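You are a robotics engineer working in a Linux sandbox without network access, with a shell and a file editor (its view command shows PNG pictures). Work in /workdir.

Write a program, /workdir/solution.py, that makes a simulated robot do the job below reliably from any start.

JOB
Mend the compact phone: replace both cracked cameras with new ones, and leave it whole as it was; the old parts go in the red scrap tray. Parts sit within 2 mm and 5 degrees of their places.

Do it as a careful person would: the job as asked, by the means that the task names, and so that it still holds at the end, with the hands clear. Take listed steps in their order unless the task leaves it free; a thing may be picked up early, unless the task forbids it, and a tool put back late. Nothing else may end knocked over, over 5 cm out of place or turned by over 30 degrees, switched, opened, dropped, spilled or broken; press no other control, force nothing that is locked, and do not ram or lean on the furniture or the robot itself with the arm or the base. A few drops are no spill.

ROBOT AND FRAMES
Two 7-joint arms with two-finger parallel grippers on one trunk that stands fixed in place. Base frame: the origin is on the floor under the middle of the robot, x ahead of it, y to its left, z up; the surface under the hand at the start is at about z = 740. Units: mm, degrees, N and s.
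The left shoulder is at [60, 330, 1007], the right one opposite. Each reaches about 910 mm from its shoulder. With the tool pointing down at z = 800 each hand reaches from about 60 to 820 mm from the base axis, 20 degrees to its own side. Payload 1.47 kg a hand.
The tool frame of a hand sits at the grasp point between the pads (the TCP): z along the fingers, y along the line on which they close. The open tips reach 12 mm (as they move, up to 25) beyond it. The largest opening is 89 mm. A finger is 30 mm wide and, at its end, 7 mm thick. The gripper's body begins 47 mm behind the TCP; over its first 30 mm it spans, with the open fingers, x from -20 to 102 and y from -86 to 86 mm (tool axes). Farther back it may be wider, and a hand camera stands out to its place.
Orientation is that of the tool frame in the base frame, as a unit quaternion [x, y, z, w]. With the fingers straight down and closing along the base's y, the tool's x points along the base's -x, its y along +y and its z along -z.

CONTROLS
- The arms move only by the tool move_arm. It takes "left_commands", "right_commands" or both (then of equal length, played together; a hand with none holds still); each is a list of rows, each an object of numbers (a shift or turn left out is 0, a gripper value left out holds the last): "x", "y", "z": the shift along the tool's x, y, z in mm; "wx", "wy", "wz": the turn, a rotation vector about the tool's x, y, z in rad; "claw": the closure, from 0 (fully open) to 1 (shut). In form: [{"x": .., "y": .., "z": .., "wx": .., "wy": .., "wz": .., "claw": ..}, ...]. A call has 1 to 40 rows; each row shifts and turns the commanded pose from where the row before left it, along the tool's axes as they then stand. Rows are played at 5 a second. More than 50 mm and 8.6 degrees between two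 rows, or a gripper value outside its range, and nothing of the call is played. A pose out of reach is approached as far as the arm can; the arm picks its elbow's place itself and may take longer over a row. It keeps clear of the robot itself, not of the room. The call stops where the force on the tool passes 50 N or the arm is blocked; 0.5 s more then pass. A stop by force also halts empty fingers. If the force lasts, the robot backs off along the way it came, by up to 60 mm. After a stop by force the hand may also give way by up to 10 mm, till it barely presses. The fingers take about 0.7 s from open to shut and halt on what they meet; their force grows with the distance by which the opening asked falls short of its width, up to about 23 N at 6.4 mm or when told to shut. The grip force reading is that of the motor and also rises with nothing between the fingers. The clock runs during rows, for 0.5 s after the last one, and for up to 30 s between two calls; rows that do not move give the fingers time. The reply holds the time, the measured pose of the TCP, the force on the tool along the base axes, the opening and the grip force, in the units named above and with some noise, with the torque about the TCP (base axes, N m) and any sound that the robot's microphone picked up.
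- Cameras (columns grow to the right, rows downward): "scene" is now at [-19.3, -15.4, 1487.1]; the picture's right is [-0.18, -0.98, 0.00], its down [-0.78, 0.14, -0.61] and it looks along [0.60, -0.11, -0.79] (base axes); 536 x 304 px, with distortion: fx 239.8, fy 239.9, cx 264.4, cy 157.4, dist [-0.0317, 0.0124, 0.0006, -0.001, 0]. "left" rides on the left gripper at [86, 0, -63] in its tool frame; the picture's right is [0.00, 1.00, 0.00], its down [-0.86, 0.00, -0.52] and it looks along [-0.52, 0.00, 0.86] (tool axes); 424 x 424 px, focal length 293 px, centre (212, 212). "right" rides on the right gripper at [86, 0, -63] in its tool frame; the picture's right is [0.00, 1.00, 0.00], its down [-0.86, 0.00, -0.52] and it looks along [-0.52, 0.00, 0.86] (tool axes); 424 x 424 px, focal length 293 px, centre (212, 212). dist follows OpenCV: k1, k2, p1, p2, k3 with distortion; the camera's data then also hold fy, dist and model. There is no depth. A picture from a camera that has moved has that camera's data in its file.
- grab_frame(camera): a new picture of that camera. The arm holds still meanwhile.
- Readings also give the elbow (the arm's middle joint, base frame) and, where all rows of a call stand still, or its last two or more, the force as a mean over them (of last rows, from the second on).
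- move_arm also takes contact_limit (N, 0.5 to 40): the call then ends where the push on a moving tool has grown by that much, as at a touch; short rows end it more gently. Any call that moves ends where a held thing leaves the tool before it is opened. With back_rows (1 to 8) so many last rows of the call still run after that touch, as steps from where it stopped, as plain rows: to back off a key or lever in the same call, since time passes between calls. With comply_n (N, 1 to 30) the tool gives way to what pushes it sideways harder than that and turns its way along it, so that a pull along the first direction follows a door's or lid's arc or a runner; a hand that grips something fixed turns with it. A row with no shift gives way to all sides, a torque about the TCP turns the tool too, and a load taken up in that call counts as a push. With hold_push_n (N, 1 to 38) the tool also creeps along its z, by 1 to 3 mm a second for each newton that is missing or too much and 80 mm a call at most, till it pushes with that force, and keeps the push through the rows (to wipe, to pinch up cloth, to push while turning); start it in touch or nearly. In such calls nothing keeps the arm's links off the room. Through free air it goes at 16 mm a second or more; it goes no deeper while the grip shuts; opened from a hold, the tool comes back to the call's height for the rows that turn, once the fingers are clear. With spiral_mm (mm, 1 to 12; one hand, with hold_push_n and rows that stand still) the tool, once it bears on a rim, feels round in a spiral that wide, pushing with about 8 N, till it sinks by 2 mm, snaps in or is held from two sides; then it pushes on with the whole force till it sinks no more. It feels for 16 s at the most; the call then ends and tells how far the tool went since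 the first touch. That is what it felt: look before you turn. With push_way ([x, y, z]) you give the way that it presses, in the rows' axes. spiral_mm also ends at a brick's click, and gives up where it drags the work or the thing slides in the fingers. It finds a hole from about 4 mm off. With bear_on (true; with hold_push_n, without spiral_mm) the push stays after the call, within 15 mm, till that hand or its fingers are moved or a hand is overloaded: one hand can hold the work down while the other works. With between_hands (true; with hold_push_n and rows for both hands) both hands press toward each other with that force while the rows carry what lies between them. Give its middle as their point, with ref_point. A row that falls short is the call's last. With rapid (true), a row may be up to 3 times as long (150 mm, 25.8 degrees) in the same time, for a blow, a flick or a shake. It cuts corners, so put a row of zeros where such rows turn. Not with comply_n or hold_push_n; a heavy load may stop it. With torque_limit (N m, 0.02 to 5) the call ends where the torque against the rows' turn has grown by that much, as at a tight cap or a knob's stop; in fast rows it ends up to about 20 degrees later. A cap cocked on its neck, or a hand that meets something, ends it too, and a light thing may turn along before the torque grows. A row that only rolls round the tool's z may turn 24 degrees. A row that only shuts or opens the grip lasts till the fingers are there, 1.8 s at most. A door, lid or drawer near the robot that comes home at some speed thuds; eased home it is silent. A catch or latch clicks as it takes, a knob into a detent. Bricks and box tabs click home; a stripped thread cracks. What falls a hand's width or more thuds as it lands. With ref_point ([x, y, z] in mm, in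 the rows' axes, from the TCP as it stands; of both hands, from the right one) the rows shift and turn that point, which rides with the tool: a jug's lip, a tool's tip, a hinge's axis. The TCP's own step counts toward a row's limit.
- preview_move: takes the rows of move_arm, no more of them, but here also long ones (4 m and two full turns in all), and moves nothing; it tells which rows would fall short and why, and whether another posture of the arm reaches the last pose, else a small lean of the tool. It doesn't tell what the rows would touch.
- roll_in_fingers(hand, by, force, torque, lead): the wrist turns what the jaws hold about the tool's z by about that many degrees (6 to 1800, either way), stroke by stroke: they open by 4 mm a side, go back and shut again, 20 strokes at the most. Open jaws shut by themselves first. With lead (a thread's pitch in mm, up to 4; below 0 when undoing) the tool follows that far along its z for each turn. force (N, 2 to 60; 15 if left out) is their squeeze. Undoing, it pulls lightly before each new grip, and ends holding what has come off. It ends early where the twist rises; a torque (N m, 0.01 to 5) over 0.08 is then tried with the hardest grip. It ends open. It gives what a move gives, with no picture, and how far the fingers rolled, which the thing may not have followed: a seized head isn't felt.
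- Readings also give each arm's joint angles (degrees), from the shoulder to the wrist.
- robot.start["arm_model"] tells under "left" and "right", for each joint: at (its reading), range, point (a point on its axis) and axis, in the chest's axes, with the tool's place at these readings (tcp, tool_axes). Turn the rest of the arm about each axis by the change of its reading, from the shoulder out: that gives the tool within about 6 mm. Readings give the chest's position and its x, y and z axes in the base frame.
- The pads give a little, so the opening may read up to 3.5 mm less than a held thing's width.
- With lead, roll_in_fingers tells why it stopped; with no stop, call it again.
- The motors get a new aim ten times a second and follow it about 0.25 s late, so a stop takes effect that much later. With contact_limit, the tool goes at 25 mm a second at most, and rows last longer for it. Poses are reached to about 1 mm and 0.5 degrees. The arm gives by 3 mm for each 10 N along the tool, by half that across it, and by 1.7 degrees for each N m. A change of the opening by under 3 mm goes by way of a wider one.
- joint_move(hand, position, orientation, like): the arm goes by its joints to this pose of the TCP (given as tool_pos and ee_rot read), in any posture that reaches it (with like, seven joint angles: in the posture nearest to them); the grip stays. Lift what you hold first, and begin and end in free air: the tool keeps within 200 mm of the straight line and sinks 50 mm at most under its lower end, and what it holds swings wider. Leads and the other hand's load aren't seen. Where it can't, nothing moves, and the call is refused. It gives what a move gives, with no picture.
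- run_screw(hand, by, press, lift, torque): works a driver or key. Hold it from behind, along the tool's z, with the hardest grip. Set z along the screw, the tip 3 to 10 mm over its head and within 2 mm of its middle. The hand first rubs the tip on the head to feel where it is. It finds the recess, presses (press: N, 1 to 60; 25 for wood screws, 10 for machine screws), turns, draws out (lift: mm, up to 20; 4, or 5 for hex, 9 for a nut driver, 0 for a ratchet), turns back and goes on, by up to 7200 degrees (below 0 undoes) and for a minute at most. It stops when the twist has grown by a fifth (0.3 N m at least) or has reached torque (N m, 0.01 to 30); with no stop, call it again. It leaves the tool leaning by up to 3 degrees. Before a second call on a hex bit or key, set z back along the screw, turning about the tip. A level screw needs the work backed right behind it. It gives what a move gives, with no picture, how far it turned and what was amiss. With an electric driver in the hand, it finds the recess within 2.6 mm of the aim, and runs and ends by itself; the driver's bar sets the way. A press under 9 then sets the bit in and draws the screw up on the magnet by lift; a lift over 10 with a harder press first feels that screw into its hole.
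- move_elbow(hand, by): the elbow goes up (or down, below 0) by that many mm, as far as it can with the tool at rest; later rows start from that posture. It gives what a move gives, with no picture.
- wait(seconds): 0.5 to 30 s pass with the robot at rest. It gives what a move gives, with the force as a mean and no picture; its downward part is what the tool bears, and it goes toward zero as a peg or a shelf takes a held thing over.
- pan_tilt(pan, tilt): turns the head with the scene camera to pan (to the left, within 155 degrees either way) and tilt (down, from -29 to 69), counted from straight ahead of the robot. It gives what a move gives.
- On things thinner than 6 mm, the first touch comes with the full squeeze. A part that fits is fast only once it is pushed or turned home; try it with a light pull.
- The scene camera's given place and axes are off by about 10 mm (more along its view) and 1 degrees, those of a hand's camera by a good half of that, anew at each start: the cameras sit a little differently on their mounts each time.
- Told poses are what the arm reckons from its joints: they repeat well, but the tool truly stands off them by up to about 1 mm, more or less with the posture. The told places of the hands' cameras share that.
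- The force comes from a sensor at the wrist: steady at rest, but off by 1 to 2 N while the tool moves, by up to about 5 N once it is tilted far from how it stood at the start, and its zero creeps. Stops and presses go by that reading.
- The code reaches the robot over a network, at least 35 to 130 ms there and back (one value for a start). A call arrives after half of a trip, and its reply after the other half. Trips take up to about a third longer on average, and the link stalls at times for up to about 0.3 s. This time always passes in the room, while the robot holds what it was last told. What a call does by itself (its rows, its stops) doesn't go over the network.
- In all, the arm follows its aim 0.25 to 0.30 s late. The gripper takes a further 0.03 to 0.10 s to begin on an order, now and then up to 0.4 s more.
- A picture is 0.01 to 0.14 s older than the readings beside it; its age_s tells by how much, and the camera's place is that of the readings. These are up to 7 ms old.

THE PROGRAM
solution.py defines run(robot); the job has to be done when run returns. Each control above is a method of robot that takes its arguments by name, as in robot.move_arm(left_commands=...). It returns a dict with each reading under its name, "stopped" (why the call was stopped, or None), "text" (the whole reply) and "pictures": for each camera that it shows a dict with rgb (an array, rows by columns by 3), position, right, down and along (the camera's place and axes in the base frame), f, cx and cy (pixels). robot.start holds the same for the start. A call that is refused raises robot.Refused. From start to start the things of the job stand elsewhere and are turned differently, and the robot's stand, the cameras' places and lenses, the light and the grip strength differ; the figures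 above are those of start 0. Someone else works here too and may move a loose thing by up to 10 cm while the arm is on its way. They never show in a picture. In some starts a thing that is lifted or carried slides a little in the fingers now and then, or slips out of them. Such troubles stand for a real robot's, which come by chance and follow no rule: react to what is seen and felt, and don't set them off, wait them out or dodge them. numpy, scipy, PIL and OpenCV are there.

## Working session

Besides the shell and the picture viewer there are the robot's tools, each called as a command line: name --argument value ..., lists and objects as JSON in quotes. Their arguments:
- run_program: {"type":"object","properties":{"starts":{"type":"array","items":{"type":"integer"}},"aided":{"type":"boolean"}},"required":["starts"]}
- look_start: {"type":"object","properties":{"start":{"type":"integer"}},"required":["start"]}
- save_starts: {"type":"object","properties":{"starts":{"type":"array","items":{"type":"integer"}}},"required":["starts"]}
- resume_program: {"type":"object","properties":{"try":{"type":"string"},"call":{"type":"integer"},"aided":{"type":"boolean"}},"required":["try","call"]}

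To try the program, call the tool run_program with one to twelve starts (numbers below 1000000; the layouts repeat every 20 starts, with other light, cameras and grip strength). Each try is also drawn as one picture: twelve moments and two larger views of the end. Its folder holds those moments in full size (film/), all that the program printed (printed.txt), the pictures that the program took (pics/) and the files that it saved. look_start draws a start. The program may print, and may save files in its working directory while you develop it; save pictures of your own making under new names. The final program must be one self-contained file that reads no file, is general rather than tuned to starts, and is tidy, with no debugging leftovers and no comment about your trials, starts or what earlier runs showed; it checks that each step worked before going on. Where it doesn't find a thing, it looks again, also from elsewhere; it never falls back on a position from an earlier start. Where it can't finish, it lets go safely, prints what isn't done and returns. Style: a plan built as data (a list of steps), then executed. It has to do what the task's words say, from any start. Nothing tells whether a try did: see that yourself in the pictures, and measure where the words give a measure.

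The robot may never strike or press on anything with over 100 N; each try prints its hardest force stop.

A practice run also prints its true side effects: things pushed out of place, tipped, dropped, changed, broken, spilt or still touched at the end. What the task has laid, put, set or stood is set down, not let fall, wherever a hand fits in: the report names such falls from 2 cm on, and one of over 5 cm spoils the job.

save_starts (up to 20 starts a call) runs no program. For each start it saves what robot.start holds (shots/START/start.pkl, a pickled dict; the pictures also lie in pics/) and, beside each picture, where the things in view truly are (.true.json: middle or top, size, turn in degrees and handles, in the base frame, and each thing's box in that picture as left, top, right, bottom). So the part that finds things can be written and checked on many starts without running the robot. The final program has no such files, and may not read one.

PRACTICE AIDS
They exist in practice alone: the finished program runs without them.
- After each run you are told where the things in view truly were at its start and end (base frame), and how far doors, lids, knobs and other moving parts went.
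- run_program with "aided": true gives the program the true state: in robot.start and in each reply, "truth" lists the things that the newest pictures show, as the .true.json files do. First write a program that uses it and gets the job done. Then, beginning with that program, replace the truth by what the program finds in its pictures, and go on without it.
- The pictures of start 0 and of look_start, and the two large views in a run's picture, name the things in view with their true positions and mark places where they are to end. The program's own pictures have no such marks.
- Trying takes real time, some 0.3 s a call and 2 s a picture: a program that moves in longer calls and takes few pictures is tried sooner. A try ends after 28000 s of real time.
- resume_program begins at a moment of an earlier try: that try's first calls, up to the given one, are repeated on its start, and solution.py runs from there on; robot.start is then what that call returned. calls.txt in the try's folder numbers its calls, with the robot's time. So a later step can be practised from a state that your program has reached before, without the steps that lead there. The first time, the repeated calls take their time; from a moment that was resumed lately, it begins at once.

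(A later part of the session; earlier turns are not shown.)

```bash
cd /workdir && cat src/s4_arm.py
```

```text
# ---------------------------------------------------------------- the arms

TRAVEL = 66.0  # TCP over the table on its ways: clear of the phone, yet low


class Setback(Exception):
    """Something did not work out; the step may be tried again."""


def require(condition, complaint):
    if not condition:
        raise Setback(complaint)


def hand(place, yaw=0.0, lean=(0, 0)):
    """A tool pose. At yaw 0 the fingers close along x and the camera is on their +y side."""
    return frame(place, turn=rotation([*lean, 0]) @ rotation([0, 0, yaw - 90]) @ np.diag([-1.0, 1, -1]))


def stance_pose(stance):
    return hand(stance[:3], stance[5], stance[3:5])


def raised(pose, by):
    return frame([0, 0, by]) @ pose


class Arm:
    """One arm with its camera. It keeps its commanded pose as a stance: place, lean and yaw."""

    def __init__(self, robot, side, sounds):
        self.robot, self.side, self.sounds, self.reading = robot, side, sounds, dict(robot.start)
        outward, self.easy_turn = (1, 282) if side == 'left' else (-1, -102)
        self.shoulder = np.array([60.0, 330 * outward, 1007])
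        self.home = hand([330, 430 * outward, 1050], 90 + 45 * outward)
        self.table, self.part, self.held = TABLE, None, None
        self.aim = self.stance(self.tool)
        wound = self.bearing(self.aim) + self.easy_turn + outward * robot.start[f'{side}_joint angles'][6]
        self.aim[5] = wound + wrapped(self.aim[5] - wound)
        self.first_view = View(robot.start['pictures'][side], self.tool[:3, 3], self.gap, MOUNT)
        self.mount = calibrate_fingers(self.first_view)
        self.first_view.remount(self.mount)

    @property
    def tool(self):
        return frame(self.reading[f'{self.side}_tool_pos'],
                     turn=Rotation.from_quat(self.reading[f'{self.side}_ee_rot']).as_matrix())

    @property
    def gap(self):
        return float(self.reading[f'{self.side}_finger_gap'])

    def bearing(self, place):
        return heading(place[:2] - self.shoulder[:2])

    def stance(self, pose):
        axis = np.cross(pose[:3, 2], [0, 0, 1])
        lean = axis / max(norm(axis), 1e-9) * (180 - tilt(pose))
        yaw, easiest = heading(rotation(-lean) @ pose[:3, 0]) - 90, self.bearing(pose[:3, 3]) + self.easy_turn
        return np.r_[pose[:3, 3], lean[:2], easiest + wrapped(yaw - easiest)]

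    def turns_to(self, pose):
        return abs(self.stance(pose)[5] - self.bearing(pose[:3, 3]) - self.easy_turn) < 156

    def reaches(self, pose, spare=0):
        wrist = pose[:3, 3] - 247 * pose[:3, 2] - self.shoulder
        along = wrist @ pose[:3, 2]
        return np.hypot(along, norm(wrist - along * pose[:3, 2]) - 76) < 648 - spare

    def leaning(self, place, yaw, angle):
        """The tool pose whose fingers point away from the shoulder by that angle."""
        return hand(place, yaw, (rotation([0, 0, self.bearing(place)]) @ [0, -angle, 0])[:2])

    def call(self, control, **arguments):
        reply = control(**arguments)
        self.reading.update(reply)
        for line in re.findall(r'^heard.*', reply['text'], re.MULTILINE):
            self.sounds += re.findall(r'snap|pop', line)
        return reply

    def play(self, rows, **options):
        """True if all rows were played."""
        return not self.call(self.robot.move_arm, **{f'{self.side}_commands': rows}, **options)['stopped']

    def check_load(self):
        if self.part:
            part, part.pose = self.part, self.tool @ self.held
            if self.gap < 4:
                self.part = None
                raise Setback(f'the {part.name} slipped out of the fingers')

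    def move(self, goal, step=40.0, gap=None, rest=0, touch=None):
        """Goes straight to the goal. With touch (N) it stops at such a contact, and tells if it did."""
        start, end = self.aim, self.stance(goal)
        count = int(np.ceil(max(norm(end[:3] - start[:3]) / step, norm(end[3:] - start[3:]) / 7.5, 1)))
        path = [stance_pose(stance) for stance in np.linspace(start, end, count + 1)]
        rows = [dict(zip(('x', 'y', 'z', 'wx', 'wy', 'wz'), [*way[:3, 3], *np.radians(rotation_vector(way))]))
                for way in (inv(a) @ b for a, b in zip(path, path[1:]))] + [{}] * rest
        if gap is not None:
            rows[0]['claw'] = 1 - gap / FULLY_OPEN
        options = {'contact_limit': touch} if touch else {}
        played = all(self.play(rows[i:i + 40], **options) for i in range(0, len(rows), 40))
        reached = self.stance(self.tool)
        reached[5] = (start[5] + end[5]) / 2 + wrapped(reached[5] - (start[5] + end[5]) / 2)
        self.aim = end if played and np.abs(reached - end).max() < (12 if touch else 4) else reached
        if touch and not played and norm((reached - end)[:2]) < 2:
            self.aim = np.r_[end[:2], reached[2], end[3:]]
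        self.check_load()
        require(played or touch, 'the arm was stopped on its way')
        return not played

    def rise(self):
        if self.aim[2] < self.table + TRAVEL - 1:
            self.move(raised(stance_pose(self.aim), self.table + TRAVEL - self.aim[2]), step=12)

    def travel(self, goal, gap=None, rest=0):
        """Goes over to the goal, but no lower than the height for travel."""
        self.rise()
        self.move(raised(goal, max(self.table + TRAVEL - goal[2, 3], 0)), 25 if self.part else 40, gap, rest)

    def settle(self):
        """Takes out the small drift that stopped moves leave between the aim and the tool."""
        pose = stance_pose(self.aim)
        self.call(self.robot.joint_move, hand=self.side, position=pose[:3, 3].tolist(),
                  orientation=Rotation.from_matrix(pose[:3, :3]).as_quat().tolist(),
                  like=list(self.reading[f'{self.side}_joint angles']))
        self.check_load()

    def feel_down(self, goal, beyond, step=0.7):
        """Lowers the tool till it touches, at most so far beyond the goal. Gives its height over the goal."""
        if not self.move(raised(goal, min(4, self.aim[2] - goal[2, 3])), step=3, touch=3):
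            self.move(raised(goal, -beyond), step=step, touch=2)
        return self.tool[2, 3] - goal[2, 3]

    def set_gap(self, gap):
        self.play([{'claw': 1 - gap / FULLY_OPEN}, {}])

    def release(self, gap):
        self.part = None
        self.set_gap(min(gap, FULLY_OPEN))
        self.rise()

    def view(self):
        picture = self.call(self.robot.grab_frame, camera=self.side)['pictures'][self.side]
        return View(picture, self.tool[:3, 3], self.gap, self.mount)

    def look(self, target, yaw, distance, gap=FULLY_OPEN):
        """A view of the target; the hand leans and stands back if it is far away."""
        for angle, back in [(angle, 0) for angle in range(0, 36, 5)] + [(35, back) for back in range(20, 400, 20)]:
            pose = self.leaning(target, yaw, angle)
            pose[:3, 3] -= pose[:3, :3] @ apply(self.mount, [0, 0, distance])
            pose[:3, 3] -= rotation([0, 0, self.bearing(target)]) @ [back, 0, 0]
            pose[2, 3] = max(pose[2, 3], self.table + TRAVEL + angle)
            if self.reaches(pose, 10):
                break
        self.travel(pose, gap, rest=2)
        return self.view()
```

```bash
cd /workdir && cat src/s5_job.py; cat dev/hook.py
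```

```text
# ---------------------------------------------------------------- the job

LYING = [3, 3, 0.3, 0.05, 0.05, 5]  # how far a pose may be off its guess: shifts, then turns
FREE = [3, 3, 1, 4, 4, 5]
FLOORS = (0, BOARD_TOP, 8, POST_TOP, 15, 21, 26, 30.6)  # what a part may lie on, over the table
LIKELY, CONVINCING, CERTAIN = 0.44, 0.6, 0.68  # ratings of a fit
ATTEMPTS = 10


@dataclass(eq=False)
class Thing:
    name: str
    model: Model
    pose: np.ndarray = None  # where it was last seen


@dataclass(eq=False)
class Part(Thing):
    seat: tuple = None  # of its origin, in the phone
    grip: tuple = None  # of the TCP, in the part
    width: float = 0
    room: float = 0  # by which the fingers may open wider than that in the phone
    button: tuple = None  # where it is pressed home
    force: float = 0


def camera(name, model, x):
    return Part(name, model, None, (x, -52.72, 25.7), (0, 0, 26.0), 13, 6, (0, 0, 9.0), 4)


def rate(views, model, guess, spread):
    """How sure it is that these views show the model near the guess, and its pose."""
    pose, share = fit(views, model, guess, spread)
    if model.small:
        return np.sqrt(share * np.mean([likeness(view, model, pose) for view in views])), pose
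    return share ** (0.5 if model in (BOARD, TRAY) else 1.5), pose


def lowest(model, pose):
    return apply(pose, model.corners)[:, 2].min()


def resting(model, pose, floor):
    """The pose, set in the nearest way in which the thing can lie on that floor."""
    way = max((way for ways in attitudes(model) for way in ways), key=lambda way: way[2] @ pose[2, :3])
    spin = pose[:3, :3] @ way.T
    level = frame(pose[:3, 3], turn=rotation([0, 0, heading(spin[:2, 0] + [spin[1, 1], -spin[0, 1]])]) @ way)
    return raised(level, floor - lowest(model, level))


def misplacement(model, pose, other):
    """How far, sideways, the model's corners at one pose are from those at the other."""
    return norm((apply(pose, model.corners) - apply(other, model.corners))[:, :2], axis=1).max()


def attitudes(model):
    """The ways in which a thing may lie: the usual one, then the others."""
    yield [np.eye(3)]
    if model.small:
        yield [rotation(turn) for turn in ([0, 90, 0], [0, -90, 0], [0, 118, 0], [0, -118, 0],
                                           [90, 0, 0], [118, 0, 0], [180, 0, 0], [206, 0, 0])]


class Job:
    def __init__(self, robot):
        self.sounds = []
        self.right, self.left = self.arms = [Arm(robot, side, self.sounds) for side in ('right', 'left')]
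        self.arm, self.table, self.overview = self.left, TABLE, None
        self.phone = Thing('phone', SHUT_PHONE)
        self.board, self.tray = Thing('spares board', BOARD), Thing('scrap tray', TRAY)
        self.back = Part('back cover', BACK_COVER, None, (0, 0, 26.0), (0, -5, 22.9), 60, 12, (0, -8, 7.7), 16)
        self.antenna = Part('antenna cover', ANTENNA_COVER, None, (0, -41, 27.1), (0, 0, 24.3), 46, 8, (0, 4, 4.3), 5)
        self.cracked = [camera('cracked camera', CRACKED_CAMERA, x) for x in (-13, 13)]
        self.fresh = [camera('new camera', FRESH_CAMERA, x) for x in (13, -13)]
        self.parts = [self.back, self.antenna, *self.cracked, *self.fresh]

    def use(self, arm):
        if arm is not self.arm:
            self.arm.travel(self.arm.home)
            self.arm = arm

    def seat(self, part):
        return self.phone.pose @ frame(part.seat)

    def open_seats(self):
        """How many parts are out of the phone or loose in it, by the catches that were heard."""
        return self.sounds.count('pop') - self.sounds.count('snap')

    # ------------------------------------------------------------ finding

    def mistaken(self, thing, pose):
        """Whether another camera is known to be at that place."""
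        return thing.model.small and any(
            other is not thing and other.model.small and other.pose is not None
            and norm(other.pose[:2, 3] - pose[:2, 3]) < 10 for other in self.parts)

    def sightings(self, view, thing, middle, reach):
        """Rated poses at which the view may show the thing, within reach of the middle."""
        model, rated = thing.model, []
        tile = min(reach, 40 if model.small else 120 if isinstance(thing, Part) else reach)
        for ways in attitudes(model):
            turns = [rotation([0, 0, yaw]) @ way for way in ways for yaw in range(0, 360, 15 if model.small else 10)]
            found = []
            for centre in middle[:2] + grid(*[span(reach + tile - 1, 2 * tile)] * 2):
                floors = [0]
                if isinstance(thing, Part):
                    floors = [4, 27] if self.over_phone(centre, tile + 10) else [4]
                for floor in floors:
                    found += [item for item in match(view, model, turns, centre, tile, self.table + floor)[:40]
                              if not self.mistaken(thing, item[1])][:12]
            rated = best_first(rated + [rate([view], model, pose, [5, 5, 3, 0.1, 0.1, 6])
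                                        for _, pose in best_first(found)[:40 if model.small else 6]])
            if rated and rated[0][0] > CERTAIN:
                break
        return rated

    def viewpoints(self, thing):
        """Where to look for a thing: at and around its last place, then all over the workplace."""
        far = 160 + 1.5 * thing.model.half
        hint = self.board if thing.pose is None and thing in self.fresh else thing
        if hint.pose is not None:
            for yaw, distance in ((0, far), (0, far + 70), (50, far + 30), (-170, far + 30)):
                yield hint.pose[:3, 3], yaw, distance
        middle = self.phone.pose[:3, 3] if self.overview else np.array([600, -50, TABLE])
        for yaw in (0, -170):
            for x, y in grid((-20, -160), (0, -170, 170, -330, 330)):
                yield middle + [x, y, 0], yaw, far + 70

    def confirm(self, thing, sighting, yaw):
        """Measures a sighting from two sides; true if it is the thing."""
        model, target = thing.model, apply(sighting, thing.model.middle)
        second = yaw + 50 if self.arm.turns_to(hand(target, yaw + 50)) else yaw - 45
        views = [self.arm.look(target, turn, 135 + 0.4 * model.half) for turn in (yaw, second)]
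        rated = []
        for _, guess in self.sightings(views[0], thing, sighting[:3, 3], 22)[:4]:
            ray = apply(guess, model.middle) - views[0].eye
            for floor in FLOORS if isinstance(thing, Part) else [0]:
                moved = frame(ray * (self.table + floor - lowest(model, guess)) / ray[2]) @ guess
                rated.append(rate(views, model, moved, LYING))
        if not rated:
            return False
        score, pose = best_first(rated)[0]
        if isinstance(thing, Part):
            leaning = best_first([rate(views, model, guess, FREE) for _, guess in best_first(rated)[:6]])[0]
            if leaning[0] > score + 0.04:
                score, pose = leaning
        twin = {FRESH_CAMERA: CRACKED_CAMERA, CRACKED_CAMERA: FRESH_CAMERA}.get(model)
        if score < CONVINCING or (twin and rate(views, twin, pose, LYING)[0] > score):
            return False
        thing.pose = pose
        return True

    def search(self, thing):
        for target, yaw, distance in self.viewpoints(thing):
            view = self.arm.look(target, yaw, distance)
            checked = []
            for score, pose in self.sightings(view, thing, target, 120 if thing.model.small else 200):
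                if score > LIKELY and len(checked) < 3 and all(norm(pose[:2, 3] - place) > 15 for place in checked):
                    if self.confirm(thing, pose, yaw):
                        return
                    checked.append(pose[:2, 3])
        raise Setback(f'the {thing.name} was not found')

    def recheck(self, view, thing):
        """Measures the thing again; true if it is still about where it was."""
        model, last = thing.model, thing.pose
        turns = [rotation([0, 0, yaw]) @ last[:3, :3] for yaw in span(12, 6)]
        guesses = [last] + [pose for _, pose in match(view, model, turns, last[:3, 3], 6, lowest(model, last))[:1]]
        score, pose = best_first([rate([view], model, guess, LYING) for guess in guesses])[0]
        if score < (LIKELY if model.small else CONVINCING):
            return False
        if model.small and score < CERTAIN and any(
                rival > score + 0.03 and norm(rotation_vector(inv(pose) @ other)) > 20
                for rival, other in self.sightings(view, thing, last[:3, 3], 12)):
            return False
        thing.pose = pose
        return True

    def locate(self, thing):
        if thing.pose is None or not self.recheck(
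                self.arm.look(apply(thing.pose, thing.model.middle), 0, 135 + 0.6 * thing.model.half), thing):
            self.search(thing)

    def over_phone(self, place, margin):
        local = apply(inv(self.phone.pose), [place[0], place[1], self.table])
        return abs(local[0]) < 39 + margin and abs(local[1]) < 100 + margin

    def clear_of_phone(self, part):
        return not any(self.over_phone(corner, 2) for corner in apply(part.pose, part.model.corners))

    def in_tray(self, part):
        return self.tray.pose is not None and (
            np.abs(apply(inv(self.tray.pose) @ part.pose, part.model.middle)) < [62, 57, 20]).all()

    def clearing(self, part, arms):
        """The nearest bare place on the mat for the part and the fingers, within reach of the arms."""
        middle, half, scale = self.phone.pose[:3, 3] + [-110, 20, 0], 200, 0.5
        image, shown = self.overview.plan(middle, self.table, half, scale)
        logs = np.log(cv2.GaussianBlur(image, (0, 0), 1.0) + 20)
        hue = logs - logs.mean(-1, keepdims=True)
        taken = (~shown | (norm(hue - np.median(hue[shown], axis=0), axis=-1) > 0.12)
                 | (norm(np.gradient(logs.mean(-1)), axis=0) > 0.04)).astype(np.uint8)
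        for thing in (self.phone, self.board, self.tray, *self.parts):
            if thing is not part and thing.pose is not None:
                corners = (apply(thing.pose, thing.model.corners)[:, :2] - middle[:2] + half) * scale
                paint(taken, cv2.convexHull(corners[:, ::-1].astype(np.float32))[:, 0], 1)
        needed = 2 * (np.abs(part.model.corners[:, :2]).max(0) + [30, 18]) * scale
        free = np.argwhere(cv2.dilate(taken, np.ones(needed.astype(int)), borderValue=1) == 0)
        places = np.c_[middle[:2] - half + free / scale, np.full(len(free), self.table)]
        for place in sorted(places, key=lambda place: norm(place - part.pose[:3, 3])):
            if all(arm.reaches(hand(place + [0, 0, 25]), 30) for arm in arms):
                return place
        raise Setback(f'there is no room to lay the {part.name} down')

    # ------------------------------------------------------------ handling

    def grip_for(self, part):
        """Tool pose, width and opening for taking the part as it lies."""
        pose, width = part.pose, part.width
        grip = pose @ hand(part.grip)
        if part.model.small:
            level = frame(pose[:3, 3], heading(pose[:3, 0] if abs(pose[2, 0]) < 0.6 else pose[:3, 1]))
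            corners = apply(inv(level) @ pose, part.model.corners)
            low, high = corners.min(0), corners.max(0)
            grip, width = level @ hand([(low[0] + high[0]) / 2, 0, low[2] + part.grip[2]]), high[0] - low[0]
            if part in self.cracked and self.seated(part, 2):
                grip, width = raised(grip, 3.2), 8.7  # by its barrel, as the body lies too deep
        elif tilt(pose) < 3:
            grip = hand(grip[:3, 3], heading(pose[:3, 0]))
        if not self.arm.turns_to(grip):
            grip = grip @ frame(yaw=180)
        return grip, width, width + (part.room if self.over_phone(pose[:3, 3], 0) else 15)

    def grasp(self, part):
        arm = self.arm
        for _ in range(4):
            above, _, opening = self.grip_for(part)
            require(arm.reaches(above), f'the {part.name} lies too far away')
            arm.travel(above, opening)
            arm.settle()
            if not self.recheck(arm.view(), part):
                self.search(part)
                continue
            grip, width, opening = self.grip_for(part)
            if norm((grip - above)[:2, 3]) < 4:
                break
        else:
            raise Setback(f'the {part.name} does not stay in one place')
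        arm.travel(grip)
        require(arm.feel_down(grip, 0, step=1) < 2.5, f'the fingers do not get down to the {part.name}')
        arm.set_gap(0)
        require(width - 5.5 < arm.gap < width + 3, f'the fingers missed the {part.name}')
        arm.part, arm.held = part, inv(arm.tool) @ part.pose
        arm.held[1, 3] = (inv(grip) @ part.pose)[1, 3]
        arm.move(raised(stance_pose(arm.aim), 6), step=1.5)
        arm.rise()

    def take(self, part, arm):
        """Gets the part into that hand; the other passes it over the mat if it lies too far away."""
        if not arm.reaches(self.grip_for(part)[0]):
            self.use(self.left if arm is self.right else self.right)
            self.grasp(part)
            self.lay_down(self.arms)
        self.use(arm)
        self.grasp(part)

    def lay_down(self, arms):
        """Sets what the hand holds on the mat, where those arms reach it."""
        arm, part = self.arm, self.arm.part
        place = self.clearing(part, arms)
        goal = frame(place) @ inv(arm.held)
        if part.model.small:
            goal = hand(place, heading(goal[:3, 0]) - 90)
        goal = raised(goal, self.table - lowest(part.model, goal @ arm.held))
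        arm.travel(goal)
        arm.feel_down(goal, 4, step=1.2)
        arm.release(max(arm.gap, part.width) + 12)
        part.pose = resting(part.model, part.pose, self.table)

    def tray_drop(self, arm):
        """A tool pose that sets a camera on a free place in the tray, if the arm reaches one."""
        places = apply(self.tray.pose, grid(span(30, 10), span(24, 12), [TRAY_FLOOR]))
        places = [place for place in places if all(norm(other.pose[:2, 3] - place[:2]) > 34
                                                   for other in self.cracked if self.in_tray(other))]
        place = min(places, key=lambda place: norm(place - arm.shoulder))
        for angle in range(0, 33, 4):
            goal = arm.leaning(place, arm.bearing(place) - 90 if angle else 0, angle)
            goal[:3, 3] += [0, 0, 15 * np.sin(np.radians(angle))] - 30 * goal[:3, 2]
            if arm.reaches(goal, 5):
                return goal
        return None

    def measure_held(self, part):
        """Measures the part in the fingers, and the phone under it, in one picture."""
        arm = self.arm
        view = arm.view()
        if part is not self.back:
            score, pose = rate([view], OPEN_PHONE, self.phone.pose, [0.5, 0.5, 0.1, 0.02, 0.02, 0.1])
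            require(score > LIKELY, 'the open phone is not seen')
            self.phone.pose = pose
        expected = view.tool @ arm.held
        score, pose = rate([view], part.model, expected, [0.5, 2, 0.1, 0.1, 0.1, 1] if part.model.small else FREE)
        require(score > LIKELY and (not part.model.small or norm((pose - expected)[:3, 3]) < 1.3),
                f'the {part.name} has moved in the fingers')
        arm.held = inv(view.tool) @ pose

    def insert(self, part):
        """Lowers the held part into its seat and lets go of it there."""
        arm = self.arm
        if part.model.small:
            ideal = inv(hand(part.grip))
            require(norm(rotation_vector(inv(ideal) @ arm.held)) < 12 and abs(arm.gap - part.width) < 0.8,
                    f'the {part.name} has to be gripped anew')
            arm.held[:3, :3] = ideal[:3, :3]
        arm.travel(self.seat(part) @ inv(arm.held))
        arm.settle()
        for _ in range(4):
            arm.move(raised(self.seat(part) @ inv(arm.held), 7), step=4, rest=2)
            self.measure_held(part)
            goal = self.seat(part) @ inv(arm.held)
            arm.move(raised(goal, 7))
            if arm.feel_down(goal, 1.5) < (3 if part.model.small else 1.7):
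                arm.release(part.width + part.room)
                part.pose = resting(part.model, part.pose, self.seat(part)[2, 3] + 0.5)
                return
        raise Setback(f'the {part.name} does not go into its seat')

    def press(self, part, open_seats):
        """Presses the part home with shut fingers, till its catch is heard."""
        arm = self.arm
        goal = self.seat(part) @ hand(np.add(part.button, [0, 0, finger_reach(0)]))
        arm.travel(goal, gap=0, rest=2)
        require(arm.feel_down(goal, 2) < 2.2, f'the {part.name} stands too high')
        for _ in range(2):
            arm.move(raised(goal, -2 - part.force), step=0.7, touch=part.force if _ == 0 else 0.5 * part.force)
            if self.open_seats() <= open_seats:
                break
        arm.rise()
        require(self.open_seats() <= open_seats, f'the {part.name} has not snapped in')

    def seated(self, part, within):
        return misplacement(part.model, part.pose, self.seat(part)) < within

    # ------------------------------------------------------------ the steps

    def survey(self):
        self.use(self.right)
        for thing in (self.phone, self.board, self.tray):
            rated = best_first([item for arm in self.arms for item in self.sightings(
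                arm.first_view, thing, np.array([620, 0]), 380)])
            thing.pose = rated[0][1] if rated and rated[0][0] > 0.5 else None
        self.search(self.phone)
        middle = apply(self.phone.pose, [0, -10, 33])
        views = [self.right.look(middle, yaw, 160, gap) for yaw, gap in ((50, FULLY_OPEN), (0, 40))]
        self.right.mount, self.phone.pose, share = calibrate(views, self.right.mount, self.phone.pose)
        require(share > 0.6, 'the phone could not be measured')
        self.table = self.right.table = self.left.table = self.phone.pose[2, 3]
        for part in (self.back, self.antenna, *self.cracked):
            part.pose = self.seat(part)
        self.overview = self.right.look(self.phone.pose[:3, 3] + [-110, -20, 0], 0, 380)
        for thing in (self.board, self.tray):
            if thing.pose is not None:
                thing.pose = resting(thing.model, thing.pose, self.table)

    def take_off(self, cover):
        self.use(self.right)
        self.locate(cover)
        if not self.clear_of_phone(cover):
            self.grasp(cover)
            self.lay_down([self.right])
            self.locate(cover)
            require(self.clear_of_phone(cover), f'the {cover.name} is still on the phone')

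    def scrap(self, part):
        self.locate(self.tray)
        self.locate(part)
        if not self.in_tray(part):
            arm = next((arm for arm in self.arms if self.tray_drop(arm) is not None), None)
            require(arm, 'the tray is out of reach')
            self.take(part, arm)
            goal = self.tray_drop(arm)
            arm.travel(goal, rest=2)
            require(self.recheck(arm.view(), self.tray), 'the tray has been moved')
            arm.feel_down(goal, 10, step=1.2)
            arm.release(max(arm.gap, part.width) + 9)
            part.pose = resting(part.model, part.pose, self.table + TRAY_FLOOR)
            self.locate(part)
            require(self.in_tray(part), f'the {part.name} is not in the tray')

    def fit_in(self, part, open_seats):
        self.use(self.right)
        self.locate(part)
        if not self.seated(part, 1.5):
            self.take(part, self.right)
            self.insert(part)
            self.locate(part)
            require(self.seated(part, 1.5), f'the {part.name} lies askew')
        self.press(part, open_seats)
        self.locate(part)
        require(self.seated(part, 1.5), f'the {part.name} sits askew')

    def free_hand(self):
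        """Sets down whatever the hand holds, and lifts the hand clear."""
        arm = self.arm
        if arm.part:
            self.lay_down([arm])
        elif 1 < arm.gap and arm.aim[2] < self.table + TRAVEL - 1:
            arm.set_gap(min(arm.gap + 4, FULLY_OPEN))
        arm.rise()

    def stand_back(self):
        self.arm.travel(self.arm.home, FULLY_OPEN)


def attempt(job, words, action, arguments, troubles):
    for _ in range(ATTEMPTS):
        try:
            job.free_hand()
            action(*arguments)
            return True
        except troubles as trouble:
            print(f'{words}: {trouble}')
    return False


def run(robot):
    job = Job(robot)
    plan = [('find the phone', job.survey),
            ('find the first new camera', job.locate, job.fresh[0]),
            ('find the second new camera', job.locate, job.fresh[1]),
            ('take off the back cover', job.take_off, job.back),
            ('take off the antenna cover', job.take_off, job.antenna),
            ('scrap the first cracked camera', job.scrap, job.cracked[0]),
            ('scrap the second cracked camera', job.scrap, job.cracked[1]),
            ('fit the first new camera', job.fit_in, job.fresh[0], 3),
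            ('fit the second new camera', job.fit_in, job.fresh[1], 2),
            ('fit the antenna cover', job.fit_in, job.antenna, 1),
            ('fit the back cover', job.fit_in, job.back, 0)]
    troubles = (Setback, robot.Refused)
    while plan and attempt(job, plan[0][0], plan[0][1], plan[0][2:], troubles):
        plan.pop(0)
    attempt(job, 'stand back', job.stand_back, (), troubles)
    print('Not done: ' + '; '.join(step[0] for step in plan) if plan else 'The phone is mended.')


# ================= development only
import pickle, time, traceback, builtins
np.set_printoptions(suppress=True, precision=1, linewidth=220)
LOG=[]; TXT=[]; JOB=[None]; DEPTH=[0]; TRUTH={}
def note(*a):
    j=JOB[0]; t=max(x.reading['clock'] for x in j.arms) if j else 0
    TXT.append('%5.0f '%t+' '*DEPTH[0]+' '.join(str(x) for x in a))
SEEN=set()
def print(*a):
    note('PRINT',*a)
    if a not in SEEN: builtins.print(*a)
    SEEN.add(a)
def show(x):
    if isinstance(x,Thing): return x.name
    if isinstance(x,Arm): return x.side
    if isinstance(x,np.ndarray) and x.shape==(4,4): return 'T(%.1f %.1f %.1f y%.1f t%.1f)'%(*x[:3,3],heading(x[:3,0]),tilt(x))
    if isinstance(x,(float,np.floating)): return '%.2f'%x
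    if isinstance(x,View): return 'v%d'%getattr(x,'n',-1)
    if isinstance(x,(list,tuple)): return '['+' '.join(show(y) for y in x[:4])+']'
    if isinstance(x,Model): return [k for k,v in globals().items() if v is x][0]
    return str(x)
def traced(cls,name,after=None,before=True):
    f=getattr(cls,name)
    def g(self,*a,**k):
        if before: note(name,*[show(x) for x in a]); DEPTH[0]+=1
        try: r=f(self,*a,**k)
        finally:
            if before: DEPTH[0]-=1
        if after: note(name,'->',after(self,r,*a))
        return r
    setattr(cls,name,g)
ATTEMPTS=5
for n in ('survey','take_off','scrap','fit_in','search','grasp','lay_down','insert','press'): traced(Job,n)
LAST=[0]
_rate=rate; RATES=[]
def rate(*a):
    r=_rate(*a); RATES.append(r[0]); return r
def best(): 
    b=max(RATES) if RATES else -1; RATES.clear(); return '%.2f'%b
def rel(self,t):
    s=show(t.pose) if t.pose is not None else 'None'
    if isinstance(t,Part) and t.pose is not None and misplacement(t.model,t.pose,self.seat(t))<8:
        d=inv(self.seat(t))@t.pose; s+=' seat %s y%.1f mis %.2f'%(d[:3,3],heading(d[:3,0]),misplacement(t.model,t.pose,self.seat(t)))
    return s
traced(Job,'recheck',lambda s,r,v,t:'%s %s %s %s %s'%(t.name,show(v),r,best(),rel(s,t)),False)
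traced(Job,'confirm',lambda s,r,t,*a:'%s %s %s %s'%(t.name,r,best(),rel(s,t)),False)
traced(Job,'sightings',lambda s,r,v,t,*a:(best(),'%s %s %s'%(t.name,show(v),show(r[:2])))[1],False)
traced(Job,'measure_held',lambda s,r,p:'%s %s held %s rot %s phone %s'%(np.round(RATES,2).tolist(),best(),(hand(p.grip)@s.arm.held)[:3,3].round(2).tolist(),rotation_vector(hand(p.grip)@s.arm.held),show(s.phone.pose)),False)
traced(Arm,'feel_down',lambda s,r,g,*a:'%.2f xy %s F %s gap %.1f'%(r,(s.tool-g)[:2,3],s.reading[s.side+'_wrist_force'],s.gap),False)
traced(Arm,'set_gap',lambda s,r,g:'%.1f F %s'%(s.gap,s.reading[s.side+'_wrist_force']),False)
_call=Arm.call
def call(self,control,**k):
    g=self.gap; r=_call(self,control,**k)
    for l in r['text'].split('\n'):
        if l.startswith('heard') or 'out of reach' in l: note('~',l[:140],'F',self.reading[self.side+'_wrist_force'],'z %.1f'%self.tool[2,3])
    if r.get('stopped') and 'contact_limit' not in k: note('~ STOP',r['stopped'][:140])
    if self.part and abs(g-self.gap)>.35: note('~ gap %.1f -> %.1f at'%(g,self.gap),self.tool[:3,3])
    self.last=r
    return r
Arm.call=call
_view=Arm.view
def view(self):
    v=_view(self); v.n=len(LOG); r=self.last
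    tr=[o for o in r.get('truth',[]) if any(w in o['name'] for w in ('camera','cover','tray','spares'))]
    LOG.append(dict(tag='v%d'%v.n,cam=self.side,pic=r['pictures'][self.side],p=self.tool[:3,3],gap=self.gap,truth=tr,mount=self.mount,t=self.reading['clock'],
        things={t.name+str(i):t.pose for i,t in enumerate([JOB[0].phone,JOB[0].tray,JOB[0].board]+JOB[0].parts)}))
    for o in tr:
        key=(tuple(o['centre']),o['yaw'],o['tilt'])
        old=TRUTH.setdefault(o['name'],[])
        if key not in old: old.append(key); note('   *',o['name'],*key)
    return v
Arm.view=view
_init=Job.__init__
def init(self,robot): _init(self,robot); JOB[0]=self
Job.__init__=init
_run=run
def run(robot):
    t=time.time()
    try: _run(robot)
    except Exception: print(traceback.format_exc())
    finally:
        builtins.print('cpu %.0f'%time.process_time(),'clock',TXT[-1][:6],'pics',len(LOG))
        pickle.dump(LOG,open('log.pkl','wb')); open('trace.txt','w').write('\n'.join(TXT)+'\n')
```

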